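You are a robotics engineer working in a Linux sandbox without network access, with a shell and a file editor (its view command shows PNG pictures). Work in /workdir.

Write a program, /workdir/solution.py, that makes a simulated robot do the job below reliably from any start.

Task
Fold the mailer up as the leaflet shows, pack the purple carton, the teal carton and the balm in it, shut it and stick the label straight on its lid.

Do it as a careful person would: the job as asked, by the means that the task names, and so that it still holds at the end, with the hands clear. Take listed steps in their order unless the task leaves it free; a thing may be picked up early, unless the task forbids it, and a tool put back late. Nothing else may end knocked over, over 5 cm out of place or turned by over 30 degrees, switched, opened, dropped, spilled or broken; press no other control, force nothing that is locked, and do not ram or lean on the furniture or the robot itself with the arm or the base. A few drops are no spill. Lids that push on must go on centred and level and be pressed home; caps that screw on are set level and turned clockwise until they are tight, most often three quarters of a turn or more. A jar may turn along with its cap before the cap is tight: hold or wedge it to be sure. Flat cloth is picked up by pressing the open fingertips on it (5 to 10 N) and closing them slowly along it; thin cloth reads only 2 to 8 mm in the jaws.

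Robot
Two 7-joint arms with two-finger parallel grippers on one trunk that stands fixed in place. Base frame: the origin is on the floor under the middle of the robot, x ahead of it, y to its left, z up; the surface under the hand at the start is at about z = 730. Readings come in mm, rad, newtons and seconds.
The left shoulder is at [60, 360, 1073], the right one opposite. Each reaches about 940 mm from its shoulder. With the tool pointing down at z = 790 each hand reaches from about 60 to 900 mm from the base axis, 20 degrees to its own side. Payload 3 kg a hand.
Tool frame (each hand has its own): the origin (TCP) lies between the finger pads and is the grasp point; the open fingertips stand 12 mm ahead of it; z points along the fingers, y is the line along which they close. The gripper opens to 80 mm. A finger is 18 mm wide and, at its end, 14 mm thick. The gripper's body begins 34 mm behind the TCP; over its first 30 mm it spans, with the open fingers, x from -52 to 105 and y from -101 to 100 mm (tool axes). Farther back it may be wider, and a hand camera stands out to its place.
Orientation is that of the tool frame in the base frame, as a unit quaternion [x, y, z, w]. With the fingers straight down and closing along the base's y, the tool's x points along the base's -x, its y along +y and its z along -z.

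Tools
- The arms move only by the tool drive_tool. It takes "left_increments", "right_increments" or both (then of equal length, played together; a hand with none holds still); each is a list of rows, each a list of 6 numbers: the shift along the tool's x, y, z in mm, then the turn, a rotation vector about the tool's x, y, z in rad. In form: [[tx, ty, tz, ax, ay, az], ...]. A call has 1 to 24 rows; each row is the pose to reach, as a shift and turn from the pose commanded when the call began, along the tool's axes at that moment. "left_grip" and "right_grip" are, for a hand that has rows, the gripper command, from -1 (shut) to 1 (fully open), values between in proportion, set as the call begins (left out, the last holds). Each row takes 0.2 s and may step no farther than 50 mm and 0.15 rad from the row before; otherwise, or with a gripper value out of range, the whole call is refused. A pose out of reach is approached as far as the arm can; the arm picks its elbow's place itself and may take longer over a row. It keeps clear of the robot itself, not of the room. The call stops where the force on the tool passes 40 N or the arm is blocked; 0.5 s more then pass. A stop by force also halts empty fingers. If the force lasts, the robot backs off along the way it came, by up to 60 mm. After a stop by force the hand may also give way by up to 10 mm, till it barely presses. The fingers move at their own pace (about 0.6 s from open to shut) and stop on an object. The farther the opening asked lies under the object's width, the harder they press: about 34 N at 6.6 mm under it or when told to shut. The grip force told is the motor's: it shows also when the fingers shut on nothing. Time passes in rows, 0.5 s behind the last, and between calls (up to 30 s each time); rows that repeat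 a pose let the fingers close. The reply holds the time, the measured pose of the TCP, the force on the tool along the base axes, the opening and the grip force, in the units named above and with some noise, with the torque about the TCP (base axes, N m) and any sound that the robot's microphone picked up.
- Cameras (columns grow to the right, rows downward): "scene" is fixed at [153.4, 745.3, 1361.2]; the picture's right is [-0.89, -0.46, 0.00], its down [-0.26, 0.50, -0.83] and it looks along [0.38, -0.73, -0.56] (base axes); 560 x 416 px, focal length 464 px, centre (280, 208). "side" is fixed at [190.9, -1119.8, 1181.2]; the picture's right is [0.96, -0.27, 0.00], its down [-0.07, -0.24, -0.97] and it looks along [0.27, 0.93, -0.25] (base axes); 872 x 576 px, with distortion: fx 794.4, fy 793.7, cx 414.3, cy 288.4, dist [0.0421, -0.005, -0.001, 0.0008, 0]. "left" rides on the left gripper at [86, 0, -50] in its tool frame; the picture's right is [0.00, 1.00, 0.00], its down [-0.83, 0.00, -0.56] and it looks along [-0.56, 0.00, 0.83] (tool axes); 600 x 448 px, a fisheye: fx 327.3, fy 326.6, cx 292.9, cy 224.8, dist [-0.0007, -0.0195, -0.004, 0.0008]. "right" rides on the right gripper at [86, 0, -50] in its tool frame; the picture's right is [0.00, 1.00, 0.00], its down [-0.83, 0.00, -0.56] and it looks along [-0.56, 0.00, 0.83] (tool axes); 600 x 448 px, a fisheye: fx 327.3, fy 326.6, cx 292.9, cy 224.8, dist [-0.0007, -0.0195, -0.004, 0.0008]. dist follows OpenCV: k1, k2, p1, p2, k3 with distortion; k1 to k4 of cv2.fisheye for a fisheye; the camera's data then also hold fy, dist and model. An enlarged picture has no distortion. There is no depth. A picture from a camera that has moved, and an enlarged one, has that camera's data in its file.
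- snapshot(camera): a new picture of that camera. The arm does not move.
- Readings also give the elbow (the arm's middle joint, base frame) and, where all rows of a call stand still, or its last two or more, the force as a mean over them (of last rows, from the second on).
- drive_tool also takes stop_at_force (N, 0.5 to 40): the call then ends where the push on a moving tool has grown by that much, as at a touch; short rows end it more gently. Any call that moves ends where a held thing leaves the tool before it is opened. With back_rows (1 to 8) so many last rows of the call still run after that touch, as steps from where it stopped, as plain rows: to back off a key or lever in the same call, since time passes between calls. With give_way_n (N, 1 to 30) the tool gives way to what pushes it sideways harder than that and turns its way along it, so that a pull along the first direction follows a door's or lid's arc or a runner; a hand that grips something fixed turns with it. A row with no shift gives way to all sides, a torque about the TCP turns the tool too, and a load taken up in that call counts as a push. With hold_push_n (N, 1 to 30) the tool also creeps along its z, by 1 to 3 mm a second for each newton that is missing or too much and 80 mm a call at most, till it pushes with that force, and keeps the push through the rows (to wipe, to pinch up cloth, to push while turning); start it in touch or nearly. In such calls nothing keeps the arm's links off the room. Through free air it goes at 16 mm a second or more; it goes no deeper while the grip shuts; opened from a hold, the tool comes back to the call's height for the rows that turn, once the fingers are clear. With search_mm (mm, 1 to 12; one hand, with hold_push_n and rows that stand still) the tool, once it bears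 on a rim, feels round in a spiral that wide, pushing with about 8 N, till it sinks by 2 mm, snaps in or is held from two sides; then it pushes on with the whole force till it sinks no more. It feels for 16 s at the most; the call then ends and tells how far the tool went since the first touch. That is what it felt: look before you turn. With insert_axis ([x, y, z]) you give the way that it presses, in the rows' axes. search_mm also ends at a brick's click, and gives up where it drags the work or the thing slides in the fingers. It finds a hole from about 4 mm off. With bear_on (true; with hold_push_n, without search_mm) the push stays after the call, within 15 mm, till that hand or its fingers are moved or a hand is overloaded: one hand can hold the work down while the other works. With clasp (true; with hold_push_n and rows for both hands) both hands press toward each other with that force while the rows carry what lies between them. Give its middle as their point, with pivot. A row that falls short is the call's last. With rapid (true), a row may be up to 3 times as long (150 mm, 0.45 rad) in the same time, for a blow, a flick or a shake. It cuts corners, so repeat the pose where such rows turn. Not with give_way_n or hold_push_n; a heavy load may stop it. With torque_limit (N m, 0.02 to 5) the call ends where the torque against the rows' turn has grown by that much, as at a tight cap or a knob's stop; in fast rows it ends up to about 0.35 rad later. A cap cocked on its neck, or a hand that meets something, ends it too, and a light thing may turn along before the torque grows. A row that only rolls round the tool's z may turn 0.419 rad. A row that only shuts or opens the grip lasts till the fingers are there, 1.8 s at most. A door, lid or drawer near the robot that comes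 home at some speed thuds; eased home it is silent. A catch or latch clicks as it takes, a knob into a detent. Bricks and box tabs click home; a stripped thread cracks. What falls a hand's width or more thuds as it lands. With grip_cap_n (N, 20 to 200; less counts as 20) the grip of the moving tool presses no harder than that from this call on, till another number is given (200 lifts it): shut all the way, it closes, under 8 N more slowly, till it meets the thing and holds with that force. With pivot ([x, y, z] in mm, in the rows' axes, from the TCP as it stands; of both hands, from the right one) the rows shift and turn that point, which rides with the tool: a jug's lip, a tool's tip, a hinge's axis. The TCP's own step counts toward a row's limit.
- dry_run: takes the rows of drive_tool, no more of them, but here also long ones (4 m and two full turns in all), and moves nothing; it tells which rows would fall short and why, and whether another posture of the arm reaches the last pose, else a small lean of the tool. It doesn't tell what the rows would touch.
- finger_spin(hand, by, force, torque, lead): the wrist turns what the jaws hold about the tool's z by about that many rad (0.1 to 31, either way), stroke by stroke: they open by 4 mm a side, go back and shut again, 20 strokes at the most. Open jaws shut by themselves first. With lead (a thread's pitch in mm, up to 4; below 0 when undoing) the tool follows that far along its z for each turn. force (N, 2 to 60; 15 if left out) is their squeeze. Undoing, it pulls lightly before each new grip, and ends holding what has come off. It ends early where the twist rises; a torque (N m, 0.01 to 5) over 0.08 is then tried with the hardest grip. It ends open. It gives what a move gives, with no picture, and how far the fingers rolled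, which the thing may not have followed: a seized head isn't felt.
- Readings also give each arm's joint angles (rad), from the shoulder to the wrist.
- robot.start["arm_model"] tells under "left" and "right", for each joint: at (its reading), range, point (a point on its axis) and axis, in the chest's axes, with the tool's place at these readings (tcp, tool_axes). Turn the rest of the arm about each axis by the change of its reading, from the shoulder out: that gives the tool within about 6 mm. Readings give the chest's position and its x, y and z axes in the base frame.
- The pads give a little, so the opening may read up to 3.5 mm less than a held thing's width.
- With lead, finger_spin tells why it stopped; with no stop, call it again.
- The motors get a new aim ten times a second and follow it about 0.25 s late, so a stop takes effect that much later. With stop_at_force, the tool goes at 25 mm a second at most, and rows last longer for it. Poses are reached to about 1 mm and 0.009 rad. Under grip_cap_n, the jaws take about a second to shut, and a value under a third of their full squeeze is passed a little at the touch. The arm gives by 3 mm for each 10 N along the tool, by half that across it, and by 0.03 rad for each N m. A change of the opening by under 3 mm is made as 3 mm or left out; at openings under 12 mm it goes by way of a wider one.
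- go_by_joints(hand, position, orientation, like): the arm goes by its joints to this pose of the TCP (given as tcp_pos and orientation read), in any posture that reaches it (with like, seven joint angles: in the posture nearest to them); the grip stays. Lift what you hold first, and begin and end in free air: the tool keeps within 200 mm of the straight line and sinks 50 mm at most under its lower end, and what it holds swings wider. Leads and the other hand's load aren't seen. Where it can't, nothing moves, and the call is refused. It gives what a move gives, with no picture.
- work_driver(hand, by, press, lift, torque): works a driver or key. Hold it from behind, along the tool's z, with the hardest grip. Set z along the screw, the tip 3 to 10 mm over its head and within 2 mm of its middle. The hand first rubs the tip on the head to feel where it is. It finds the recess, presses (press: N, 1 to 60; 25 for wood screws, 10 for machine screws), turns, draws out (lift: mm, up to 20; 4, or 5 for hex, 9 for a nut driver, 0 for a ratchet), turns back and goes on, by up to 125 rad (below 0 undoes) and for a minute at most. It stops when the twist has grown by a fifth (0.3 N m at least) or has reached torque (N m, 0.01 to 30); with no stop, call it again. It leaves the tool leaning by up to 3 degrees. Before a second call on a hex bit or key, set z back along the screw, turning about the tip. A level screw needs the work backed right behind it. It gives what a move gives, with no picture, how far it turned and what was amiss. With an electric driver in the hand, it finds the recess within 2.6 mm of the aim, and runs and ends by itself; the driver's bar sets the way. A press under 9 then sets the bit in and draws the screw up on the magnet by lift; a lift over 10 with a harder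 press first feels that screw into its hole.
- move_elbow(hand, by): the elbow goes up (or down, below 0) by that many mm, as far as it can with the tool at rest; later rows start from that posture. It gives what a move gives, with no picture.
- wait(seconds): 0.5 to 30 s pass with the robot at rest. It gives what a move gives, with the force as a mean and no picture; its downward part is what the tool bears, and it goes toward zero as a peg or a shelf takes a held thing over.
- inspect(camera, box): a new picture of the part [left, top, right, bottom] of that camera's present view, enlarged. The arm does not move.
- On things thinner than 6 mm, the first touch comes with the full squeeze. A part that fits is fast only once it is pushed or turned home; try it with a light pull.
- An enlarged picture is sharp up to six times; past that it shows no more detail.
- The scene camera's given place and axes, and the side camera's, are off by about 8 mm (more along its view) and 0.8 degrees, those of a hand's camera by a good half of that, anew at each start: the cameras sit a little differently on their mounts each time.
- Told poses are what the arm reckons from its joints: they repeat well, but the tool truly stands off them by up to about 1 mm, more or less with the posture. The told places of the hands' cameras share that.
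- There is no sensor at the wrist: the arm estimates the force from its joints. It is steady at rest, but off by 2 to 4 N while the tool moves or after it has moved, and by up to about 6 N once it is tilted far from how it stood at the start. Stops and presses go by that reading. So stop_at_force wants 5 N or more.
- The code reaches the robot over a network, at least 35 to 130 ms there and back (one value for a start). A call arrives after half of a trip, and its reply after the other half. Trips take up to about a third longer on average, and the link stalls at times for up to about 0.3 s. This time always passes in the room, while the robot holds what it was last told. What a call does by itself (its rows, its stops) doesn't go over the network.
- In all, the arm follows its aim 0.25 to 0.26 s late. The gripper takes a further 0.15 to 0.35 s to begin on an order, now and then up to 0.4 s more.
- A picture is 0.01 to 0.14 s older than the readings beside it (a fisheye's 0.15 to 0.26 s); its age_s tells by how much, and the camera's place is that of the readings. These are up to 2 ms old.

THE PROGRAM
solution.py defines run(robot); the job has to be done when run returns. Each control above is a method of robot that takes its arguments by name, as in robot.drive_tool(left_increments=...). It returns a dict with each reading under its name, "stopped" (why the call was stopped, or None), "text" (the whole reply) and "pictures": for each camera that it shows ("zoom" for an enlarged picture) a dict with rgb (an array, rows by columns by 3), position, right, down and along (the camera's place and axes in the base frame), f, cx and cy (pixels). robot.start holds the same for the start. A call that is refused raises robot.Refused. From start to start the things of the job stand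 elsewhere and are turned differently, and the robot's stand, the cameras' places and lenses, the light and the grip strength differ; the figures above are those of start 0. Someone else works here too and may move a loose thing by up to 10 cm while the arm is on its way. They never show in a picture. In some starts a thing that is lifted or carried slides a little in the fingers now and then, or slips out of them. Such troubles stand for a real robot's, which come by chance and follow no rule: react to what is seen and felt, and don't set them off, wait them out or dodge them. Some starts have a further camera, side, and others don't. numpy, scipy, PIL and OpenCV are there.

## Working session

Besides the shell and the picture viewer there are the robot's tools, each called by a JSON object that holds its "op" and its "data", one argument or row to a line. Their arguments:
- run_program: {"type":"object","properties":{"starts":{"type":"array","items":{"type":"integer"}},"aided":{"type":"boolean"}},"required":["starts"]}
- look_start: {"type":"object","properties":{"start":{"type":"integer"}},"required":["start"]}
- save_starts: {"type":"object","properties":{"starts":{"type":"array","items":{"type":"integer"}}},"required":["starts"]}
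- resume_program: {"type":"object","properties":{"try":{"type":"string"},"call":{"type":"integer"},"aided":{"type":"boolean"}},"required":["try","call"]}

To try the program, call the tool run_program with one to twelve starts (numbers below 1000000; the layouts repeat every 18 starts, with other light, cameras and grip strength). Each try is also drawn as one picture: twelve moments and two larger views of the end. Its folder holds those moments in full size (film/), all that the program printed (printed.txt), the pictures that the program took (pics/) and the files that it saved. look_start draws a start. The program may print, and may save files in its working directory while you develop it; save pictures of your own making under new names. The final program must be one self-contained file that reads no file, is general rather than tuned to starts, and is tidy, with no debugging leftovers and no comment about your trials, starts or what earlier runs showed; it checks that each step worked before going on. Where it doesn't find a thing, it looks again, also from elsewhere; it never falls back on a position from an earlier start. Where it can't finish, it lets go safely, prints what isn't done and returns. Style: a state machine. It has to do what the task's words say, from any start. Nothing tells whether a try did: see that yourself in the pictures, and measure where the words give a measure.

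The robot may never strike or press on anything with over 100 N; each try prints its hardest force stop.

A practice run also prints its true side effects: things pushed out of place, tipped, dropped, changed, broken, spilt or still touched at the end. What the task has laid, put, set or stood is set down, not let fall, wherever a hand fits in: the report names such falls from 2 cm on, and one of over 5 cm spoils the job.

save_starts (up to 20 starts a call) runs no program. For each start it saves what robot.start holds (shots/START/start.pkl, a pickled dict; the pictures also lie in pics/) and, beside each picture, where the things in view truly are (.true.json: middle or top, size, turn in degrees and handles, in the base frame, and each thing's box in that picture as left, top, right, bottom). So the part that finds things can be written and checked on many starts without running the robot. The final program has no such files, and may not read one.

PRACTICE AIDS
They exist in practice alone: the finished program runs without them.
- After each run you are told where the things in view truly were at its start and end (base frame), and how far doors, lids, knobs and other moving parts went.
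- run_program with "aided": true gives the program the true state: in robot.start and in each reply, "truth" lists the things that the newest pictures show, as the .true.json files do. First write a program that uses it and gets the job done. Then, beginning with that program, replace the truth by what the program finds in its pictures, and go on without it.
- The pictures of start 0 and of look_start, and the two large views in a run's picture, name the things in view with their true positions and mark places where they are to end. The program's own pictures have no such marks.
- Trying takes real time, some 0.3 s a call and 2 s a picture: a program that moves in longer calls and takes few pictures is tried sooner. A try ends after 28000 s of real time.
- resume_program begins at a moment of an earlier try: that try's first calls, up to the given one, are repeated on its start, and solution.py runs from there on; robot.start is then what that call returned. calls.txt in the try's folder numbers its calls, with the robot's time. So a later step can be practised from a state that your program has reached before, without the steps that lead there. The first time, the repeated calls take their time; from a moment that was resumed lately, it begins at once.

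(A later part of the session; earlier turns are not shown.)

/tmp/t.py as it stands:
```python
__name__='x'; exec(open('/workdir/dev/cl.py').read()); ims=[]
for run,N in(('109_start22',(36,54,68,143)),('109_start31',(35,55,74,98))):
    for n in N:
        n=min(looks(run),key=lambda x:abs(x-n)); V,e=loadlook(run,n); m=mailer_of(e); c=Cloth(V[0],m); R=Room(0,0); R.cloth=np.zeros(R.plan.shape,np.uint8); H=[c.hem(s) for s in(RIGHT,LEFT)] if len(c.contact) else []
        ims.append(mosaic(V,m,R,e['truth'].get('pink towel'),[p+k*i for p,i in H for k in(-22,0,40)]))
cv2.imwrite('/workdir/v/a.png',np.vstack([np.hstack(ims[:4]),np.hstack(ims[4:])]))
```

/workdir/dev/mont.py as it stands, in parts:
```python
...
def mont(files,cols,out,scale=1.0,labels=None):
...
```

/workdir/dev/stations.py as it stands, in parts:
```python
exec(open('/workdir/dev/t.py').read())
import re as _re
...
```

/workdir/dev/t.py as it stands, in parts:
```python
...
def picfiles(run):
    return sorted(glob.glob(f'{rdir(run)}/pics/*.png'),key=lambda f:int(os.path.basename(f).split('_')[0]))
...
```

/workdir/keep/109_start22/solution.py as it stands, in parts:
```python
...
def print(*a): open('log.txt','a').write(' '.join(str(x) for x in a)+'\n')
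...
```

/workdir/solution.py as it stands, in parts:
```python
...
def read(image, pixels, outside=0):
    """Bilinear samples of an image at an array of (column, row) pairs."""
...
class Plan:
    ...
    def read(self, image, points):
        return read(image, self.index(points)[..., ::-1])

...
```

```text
truly, at the start (base frame, mm): mailer middle [537.0, 90.0, 732.0], turned -95.0 degrees; purple carton middle [654.0, -221.0, 749.0], turned 93.0 degrees; mailer inside top [541.0, 89.0, 733.0], turned -95.0 degrees; teal carton middle [711.0, -220.0, 749.0], turned 91.0 degrees; balm middle [767.0, -219.0, 747.0], turned 88.0 degrees; label middle [420.0, -307.0, 805.0], turned -84.0 degrees; mailer front wall middle [445.0, 98.0, 732.0], turned to 0.0 degrees (shut 90.0, open 0.0); label feeder middle [457.0, -303.0, 767.0], turned -84.0 degrees; mailer right front ear middle [434.0, -23.0, 732.0], turned to -0.0 degrees (shut 90.0, open 0.0); mailer right outer wall middle [525.0, -40.0, 732.0], turned to -0.0 degrees (shut 90.0, open 0.0); mailer left front ear middle [458.0, 220.0, 732.0], turned to 0.0 degrees (shut 90.0, open 0.0); mailer back wall middle [630.0, 81.0, 732.0], turned to -0.0 degrees (shut 90.0, open 0.0); mailer right wall top middle [522.0, -74.0, 732.0], turned to 0.0 degrees (shut 90.0, open 0.0); mailer left outer wall middle [550.0, 219.0, 732.0], turned to 0.3 degrees (shut 90.0, open 0.0); mailer right back ear middle [617.0, -41.0, 732.0], turned to -0.0 degrees (shut 90.0, open 0.0); mailer right inner wall middle [518.0, -109.0, 732.0], turned to 0.0 degrees (shut 90.0, open 0.0)
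truly, at the end (base frame, mm): mailer middle [462.0, 123.0, 731.0], turned -89.0 degrees; purple carton middle [464.0, 75.0, 746.0], turned 1.0 degrees; mailer inside top [466.0, 123.0, 733.0], turned -89.0 degrees; teal carton middle [464.0, 124.0, 746.0], turned 1.0 degrees; balm middle [462.0, 172.0, 744.0], turned 1.0 degrees; label middle [464.0, 105.0, 794.0], turned -89.0 degrees; mailer right wall top middle [464.0, 28.0, 795.0], turned to 80.8 degrees (shut 90.0, open 0.0); mailer left wall top middle [461.0, 218.0, 795.0], turned to 89.6 degrees (shut 90.0, open 0.0); mailer left lid wing middle [462.0, 210.0, 769.0], turned to 89.3 degrees (shut 90.0, open 0.0); mailer left back ear middle [495.0, 219.0, 761.0], turned to 89.5 degrees (shut 90.0, open 0.0); mailer left outer wall middle [461.0, 222.0, 763.0], turned to 89.6 degrees (shut 90.0, open 0.0); mailer right outer wall middle [464.0, 25.0, 763.0], turned to 89.6 degrees (shut 90.0, open 0.0); mailer right lid wing middle [464.0, 38.0, 769.0], turned to 94.7 degrees (shut 90.0, open 0.0); mailer right back ear middle [497.0, 29.0, 761.0], turned to 89.6 degrees (shut 90.0, open 0.0); mailer right inner wall middle [464.0, 32.0, 765.0], turned to 98.5 degrees (shut 90.0, open 0.0); mailer left inner wall middle [461.0, 215.0, 764.0], turned to 89.7 degrees (shut 90.0, open 0.0)
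truly, parts that move: mailer front wall turns from 90 (shut) to 0 (open) degrees: 0 at the start, 0 to 144.6 on the way, 89.4 at the end; mailer right front ear turns from 90 (shut) to 0 (open) degrees: -0 at the start, -22.7 to 139.1 on the way, 89.5 at the end; mailer right outer wall turns from 90 (shut) to 0 (open) degrees: -0 at the start, -0.9 to 90.4 on the way, 89.6 at the end; mailer left front ear turns from 90 (shut) to 0 (open) degrees: 0 at the start, -8.7 to 138.3 on the way, 89.5 at the end; mailer back wall turns from 90 (shut) to 0 (open) degrees: -0 at the start, -0 to 138.3 on the way, 90.7 at the end; mailer right wall top turns from 90 (shut) to 0 (open) degrees: 0 at the start, -0.2 to 98.1 on the way, 80.8 at the end; mailer left outer wall turns from 90 (shut) to 0 (open) degrees: 0.3 at the start, -1.1 to 90.4 on the way, 89.6 at the end; mailer right back ear turns from 90 (shut) to 0 (open) degrees: -0 at the start, -7.1 to 139.8 on the way, 89.6 at the end
lay_in: the arm was stopped: stopped in row 3 (right hand): the held thing left the tool; the commanded pose is now the measured one

start 328: the program ran to its end; ended at 1429 s after 990 calls; force stops 1, the hardest at 40 N; side effects: none; picture: runs/145_start328/film.png
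truly, at the start (base frame, mm): mailer middle [452.0, 220.0, 732.0], turned 18.0 degrees; purple carton middle [682.0, -126.0, 749.0], turned -138.0 degrees; mailer inside top [450.0, 223.0, 733.0], turned 18.0 degrees; teal carton middle [646.0, -82.0, 749.0], turned -140.0 degrees; balm middle [610.0, -39.0, 747.0], turned -143.0 degrees; label middle [395.0, -142.0, 805.0], turned -112.0 degrees; mailer right outer wall middle [575.0, 259.0, 732.0], turned to -0.3 degrees (shut 90.0, open 0.0); mailer back wall middle [423.0, 308.0, 732.0], turned to 0.7 degrees (shut 90.0, open 0.0); mailer right back ear middle [540.0, 344.0, 733.0], turned to -0.0 degrees (shut 90.0, open 0.0); label feeder middle [430.0, -157.0, 767.0], turned -112.0 degrees; mailer right wall top middle [609.0, 270.0, 732.0], turned to -0.0 degrees (shut 90.0, open 0.0); mailer front wall middle [480.0, 131.0, 732.0], turned to -0.0 degrees (shut 90.0, open 0.0); mailer right front ear middle [596.0, 170.0, 732.0], turned to -0.0 degrees (shut 90.0, open 0.0); mailer right inner wall middle [641.0, 281.0, 732.0], turned to -0.0 degrees (shut 90.0, open 0.0); mailer lid middle [395.0, 395.0, 735.0], turned to 1.2 degrees (shut 90.0, open 0.0); mailer right lid wing middle [500.0, 430.0, 736.0], turned to 0.9 degrees (shut 90.0, open 0.0)
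truly, at the end (base frame, mm): mailer middle [454.0, 142.0, 731.0], turned -90.0 degrees; purple carton middle [460.0, 92.0, 746.0], turned -180.0 degrees; mailer inside top [458.0, 142.0, 733.0], turned -90.0 degrees; teal carton middle [460.0, 140.0, 746.0], turned -179.0 degrees; balm middle [452.0, 189.0, 744.0], turned -179.0 degrees; label middle [456.0, 125.0, 794.0], turned -90.0 degrees; mailer left wall top middle [454.0, 237.0, 795.0], turned to 81.5 degrees (shut 90.0, open 0.0); mailer right wall top middle [454.0, 47.0, 795.0], turned to 81.1 degrees (shut 90.0, open 0.0); mailer left lid wing middle [455.0, 229.0, 769.0], turned to 89.5 degrees (shut 90.0, open 0.0); label feeder middle [430.0, -157.0, 767.0], turned -112.0 degrees; mailer left outer wall middle [454.0, 240.0, 763.0], turned to 89.6 degrees (shut 90.0, open 0.0); mailer left back ear middle [488.0, 237.0, 761.0], turned to 89.6 degrees (shut 90.0, open 0.0); mailer right outer wall middle [454.0, 43.0, 763.0], turned to 89.6 degrees (shut 90.0, open 0.0); mailer right back ear middle [488.0, 47.0, 761.0], turned to 89.6 degrees (shut 90.0, open 0.0); mailer right lid wing middle [455.0, 57.0, 769.0], turned to 94.5 degrees (shut 90.0, open 0.0); mailer left inner wall middle [454.0, 233.0, 764.0], turned to 97.8 degrees (shut 90.0, open 0.0)
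truly, parts that move: mailer right outer wall turns from 90 (shut) to 0 (open) degrees: -0.3 at the start, -1.3 to 90.4 on the way, 89.6 at the end; mailer back wall turns from 90 (shut) to 0 (open) degrees: 0.7 at the start, -0.5 to 139.8 on the way, 90.7 at the end; mailer right back ear turns from 90 (shut) to 0 (open) degrees: -0 at the start, -10.4 to 139.6 on the way, 89.6 at the end; mailer right wall top turns from 90 (shut) to 0 (open) degrees: -0 at the start, -0.2 to 98.4 on the way, 81.1 at the end; mailer front wall turns from 90 (shut) to 0 (open) degrees: -0 at the start, -0.1 to 145.9 on the way, 89.4 at the end; mailer right front ear turns from 90 (shut) to 0 (open) degrees: -0 at the start, -26.3 to 139.6 on the way, 89.5 at the end; mailer right inner wall turns from 90 (shut) to 0 (open) degrees: -0 at the start, -0 to 109.3 on the way, 98.2 at the end; mailer lid turns from 90 (shut) to 0 (open) degrees: 1.2 at the start, -140 to 91.5 on the way, 91.5 at the end
lay_in: the arm was stopped: stopped in row 12 (right hand): the held thing left the tool; the commanded pose is now the measured one
lay_in: the arm was stopped: stopped in row 8 (right hand): the held thing left the tool; the commanded pose is now the measured one

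start 329: the program ran to its end; ended at 871 s after 532 calls; force stops 1, the hardest at 40 N; side effects: none; picture: runs/145_start329/film.png
truly, at the start (base frame, mm): mailer middle [439.0, 159.0, 731.0], turned -68.0 degrees; purple carton middle [555.0, -172.0, 749.0], turned 75.0 degrees; mailer inside top [442.0, 160.0, 733.0], turned -68.0 degrees; teal carton middle [610.0, -189.0, 749.0], turned 73.0 degrees; balm middle [663.0, -206.0, 747.0], turned 70.0 degrees; label middle [307.0, -256.0, 805.0], turned -74.0 degrees; mailer lid middle [610.0, 228.0, 731.0], turned to 0.0 degrees (shut 90.0, open 0.0); mailer back wall middle [525.0, 194.0, 731.0], turned to -0.0 degrees (shut 90.0, open 0.0); mailer right lid wing middle [652.0, 126.0, 732.0], turned to 0.0 degrees (shut 90.0, open 0.0); mailer right back ear middle [569.0, 80.0, 732.0], turned to 0.0 degrees (shut 90.0, open 0.0); mailer tuck flap middle [691.0, 261.0, 731.0], turned to 0.0 degrees (shut 90.0, open 0.0); mailer left lid wing middle [569.0, 331.0, 731.0], turned to 0.0 degrees (shut 90.0, open 0.0); mailer left back ear middle [478.0, 306.0, 731.0], turned to 0.0 degrees (shut 90.0, open 0.0); swatch stick middle [592.0, -418.0, 748.0], turned 91.0 degrees; swatch stick middle [558.0, -418.0, 748.0], turned 90.0 degrees; swatch stick middle [629.0, -418.0, 748.0], turned 89.0 degrees
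truly, at the end (base frame, mm): mailer middle [455.0, 118.0, 731.0], turned -90.0 degrees; purple carton middle [459.0, 68.0, 746.0], turned 1.0 degrees; mailer inside top [459.0, 118.0, 733.0], turned -90.0 degrees; teal carton middle [460.0, 118.0, 746.0], turned 0.0 degrees; balm middle [459.0, 167.0, 744.0], turned 0.0 degrees; label middle [457.0, 101.0, 794.0], turned -90.0 degrees; mailer left wall top middle [455.0, 213.0, 795.0], turned to 89.4 degrees (shut 90.0, open 0.0); mailer right wall top middle [455.0, 23.0, 795.0], turned to 85.7 degrees (shut 90.0, open 0.0); mailer left lid wing middle [455.0, 205.0, 769.0], turned to 89.6 degrees (shut 90.0, open 0.0); mailer left outer wall middle [455.0, 216.0, 763.0], turned to 89.6 degrees (shut 90.0, open 0.0); mailer left back ear middle [488.0, 213.0, 761.0], turned to 89.6 degrees (shut 90.0, open 0.0); mailer right outer wall middle [455.0, 19.0, 763.0], turned to 89.6 degrees (shut 90.0, open 0.0); mailer right back ear middle [489.0, 23.0, 761.0], turned to 89.6 degrees (shut 90.0, open 0.0); mailer left inner wall middle [455.0, 209.0, 764.0], turned to 89.9 degrees (shut 90.0, open 0.0); mailer right lid wing middle [456.0, 33.0, 769.0], turned to 95.2 degrees (shut 90.0, open 0.0); mailer right inner wall middle [455.0, 26.0, 764.0], turned to 93.7 degrees (shut 90.0, open 0.0)
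truly, parts that move: mailer lid turns from 90 (shut) to 0 (open) degrees: 0 at the start, -140 to 91.5 on the way, 91.5 at the end; mailer back wall turns from 90 (shut) to 0 (open) degrees: -0 at the start, -0 to 139.3 on the way, 90.7 at the end; mailer right lid wing turns from 90 (shut) to 0 (open) degrees: 0 at the start, 0 to 171.3 on the way, 95.2 at the end; mailer right back ear turns from 90 (shut) to 0 (open) degrees: 0 at the start, -9.3 to 139.9 on the way, 89.6 at the end; mailer tuck flap turns from 90 (shut) to 0 (open) degrees: 0 at the start, 0 to 127.8 on the way, 88.1 at the end; mailer left lid wing turns from 90 (shut) to 0 (open) degrees: 0 at the start, 0 to 170.9 on the way, 89.6 at the end; mailer left back ear turns from 90 (shut) to 0 (open) degrees: 0 at the start, -9.3 to 140.1 on the way, 89.6 at the end; mailer left outer wall turns from 90 (shut) to 0 (open) degrees: 0 at the start, -0.5 to 90.4 on the way, 89.6 at the end
```

```bash
cd /workdir && cmp solution.py bak/solution_144.py && cmp solution.py runs/145_start329/solution.py && cmp solution.py runs/144_start294/solution.py && echo same && grep -n "pickle\|open(\|truth\|harness\|start0\|debug" solution.py; grep -n "print(" solution.py; grep -n "^import\|^from" solution.py; python - <<'EOF'
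exec(open('/workdir/dev/t.py').read())
ims=[];L=[]
for s in [306,307,308,309,310,311,317,319,325,327,328,329]:
    run=f'145_start{s}'; f=picfiles(run)[-1]; ims.append(cv2.imread(f)[60:400,90:510]); L.append(str(s))
    p=f'runs/{run}/printed.txt'
    print(s, open(p).read().strip().replace('\n',' | ')[:330] if os.path.exists(p) else '')
mont(ims,4,'v/final145.png',1,L)
EOF
```

```text
same
1201:                print(f"{state[0]}: {trouble}")
1249:                print(f"letting go: {trouble}")
1250:        print(f"Gave up at the step {state[0]}. Not done: {', '.join(self.undone)}.")
6:import math
7:import re
8:from collections import Counter
9:from itertools import product
11:import cv2
12:import numpy as np
13:from scipy.spatial.transform import Rotation
306 
307 
308 
309 
310 
311 
317 
319 
325 
327 lay_in: the arm was stopped: stopped in row 3 (right hand): the held thing left the tool; the commanded pose is now the measured one
328 lay_in: the arm was stopped: stopped in row 12 (right hand): the held thing left the tool; the commanded pose is now the measured one | lay_in: the arm was stopped: stopped in row 8 (right hand): the held thing left the tool; the commanded pose is now the measured one
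329 
```

View /workdir/v/final145.png

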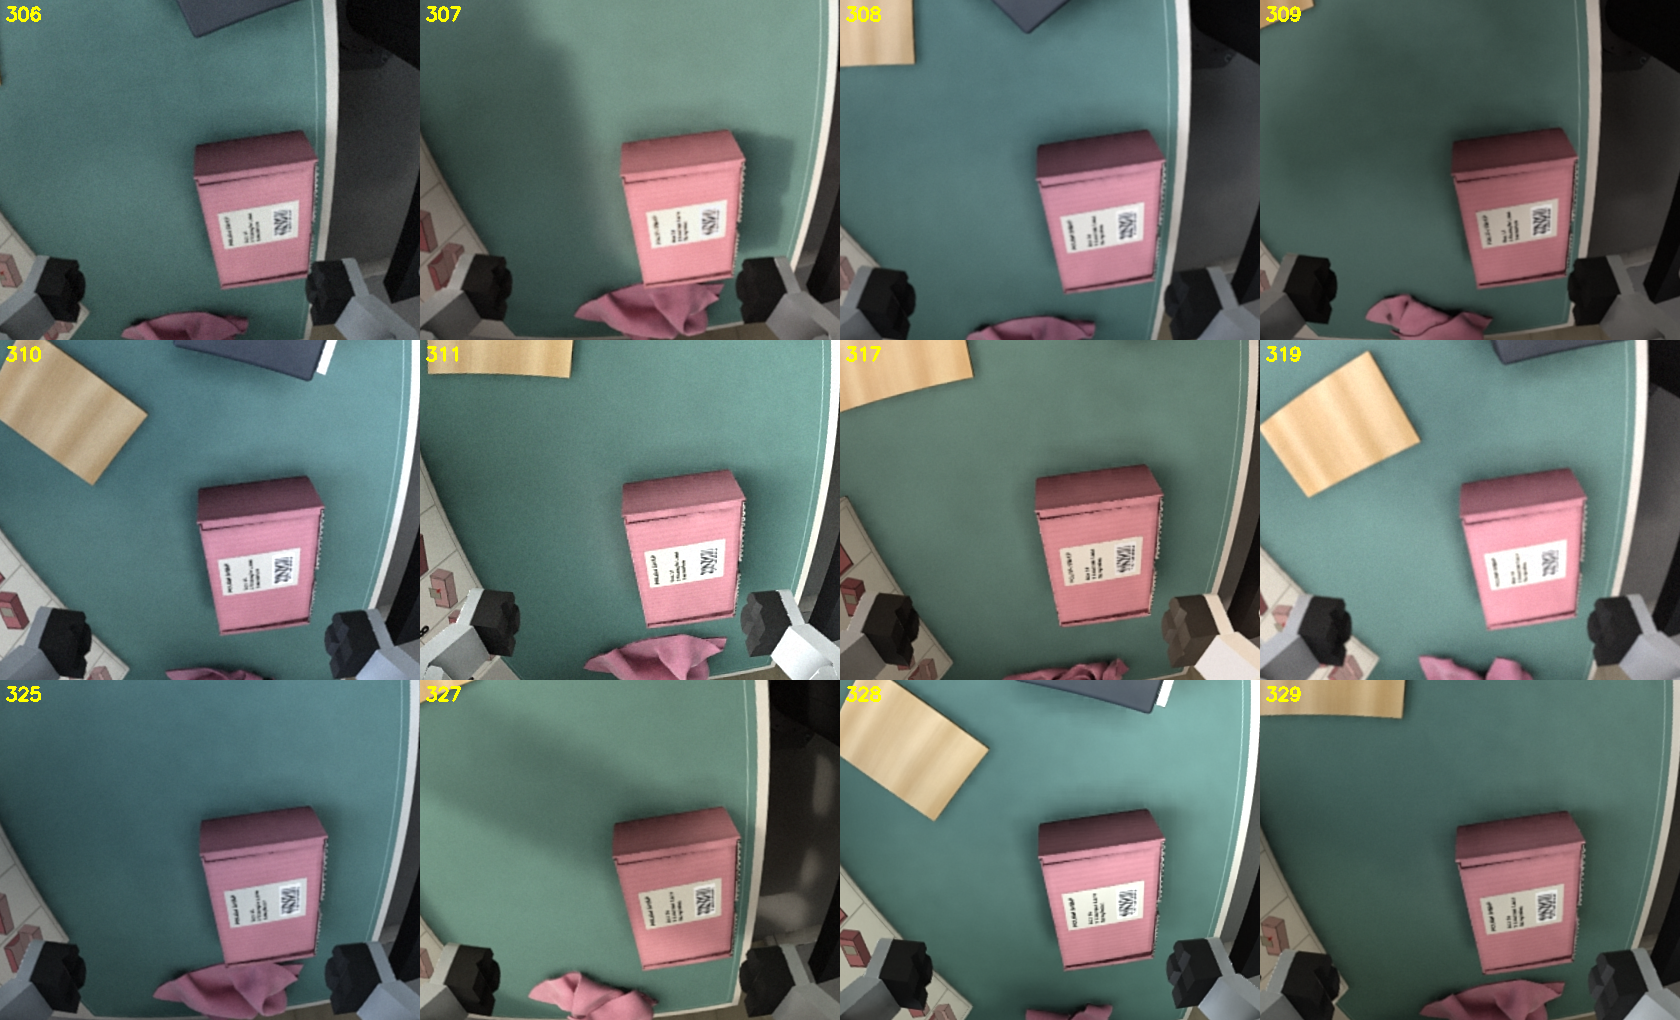

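View /workdir/runs/145_start328/film.png

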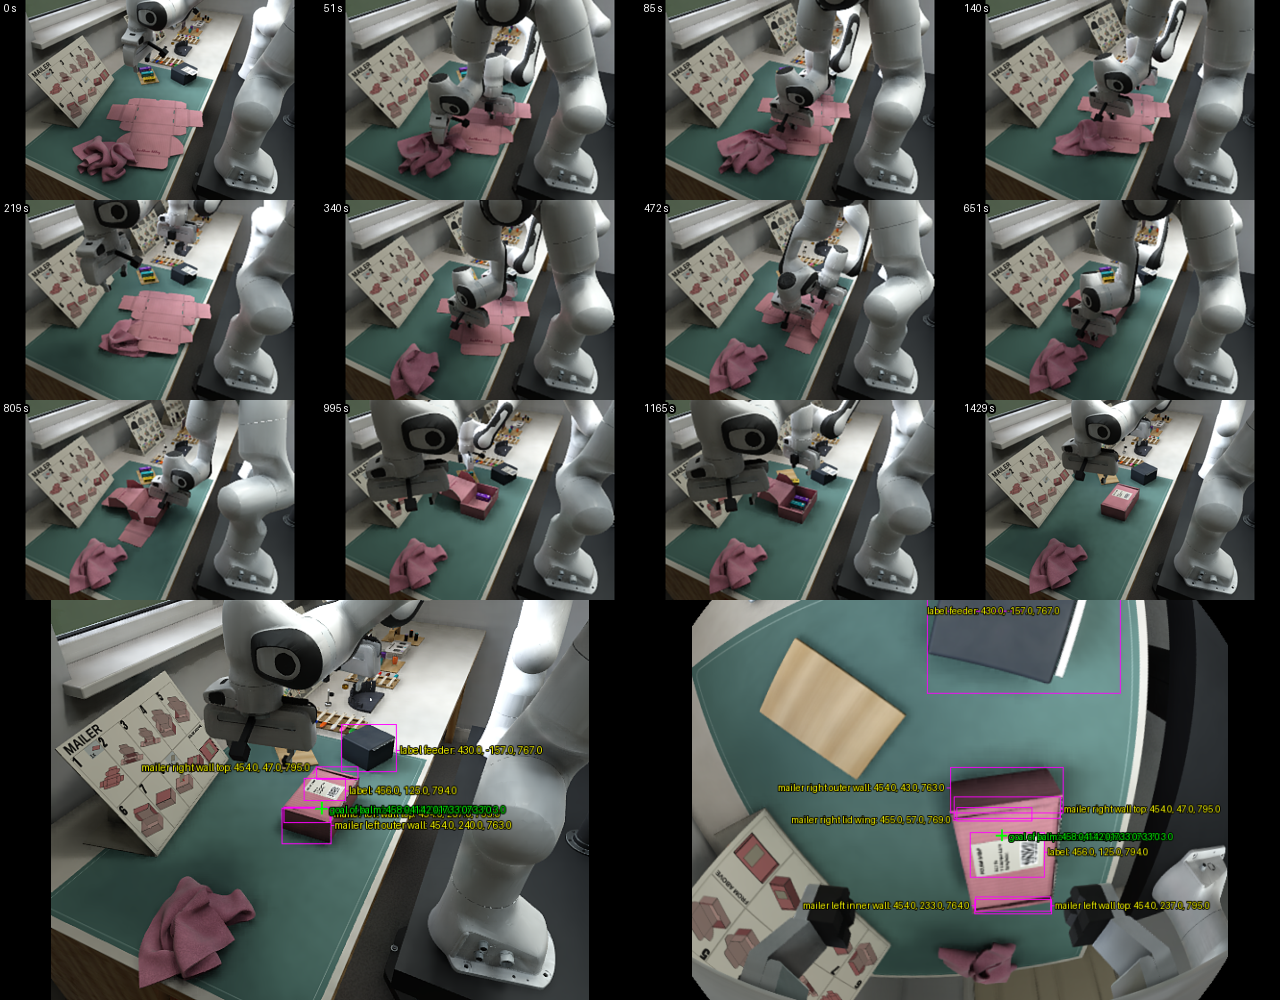

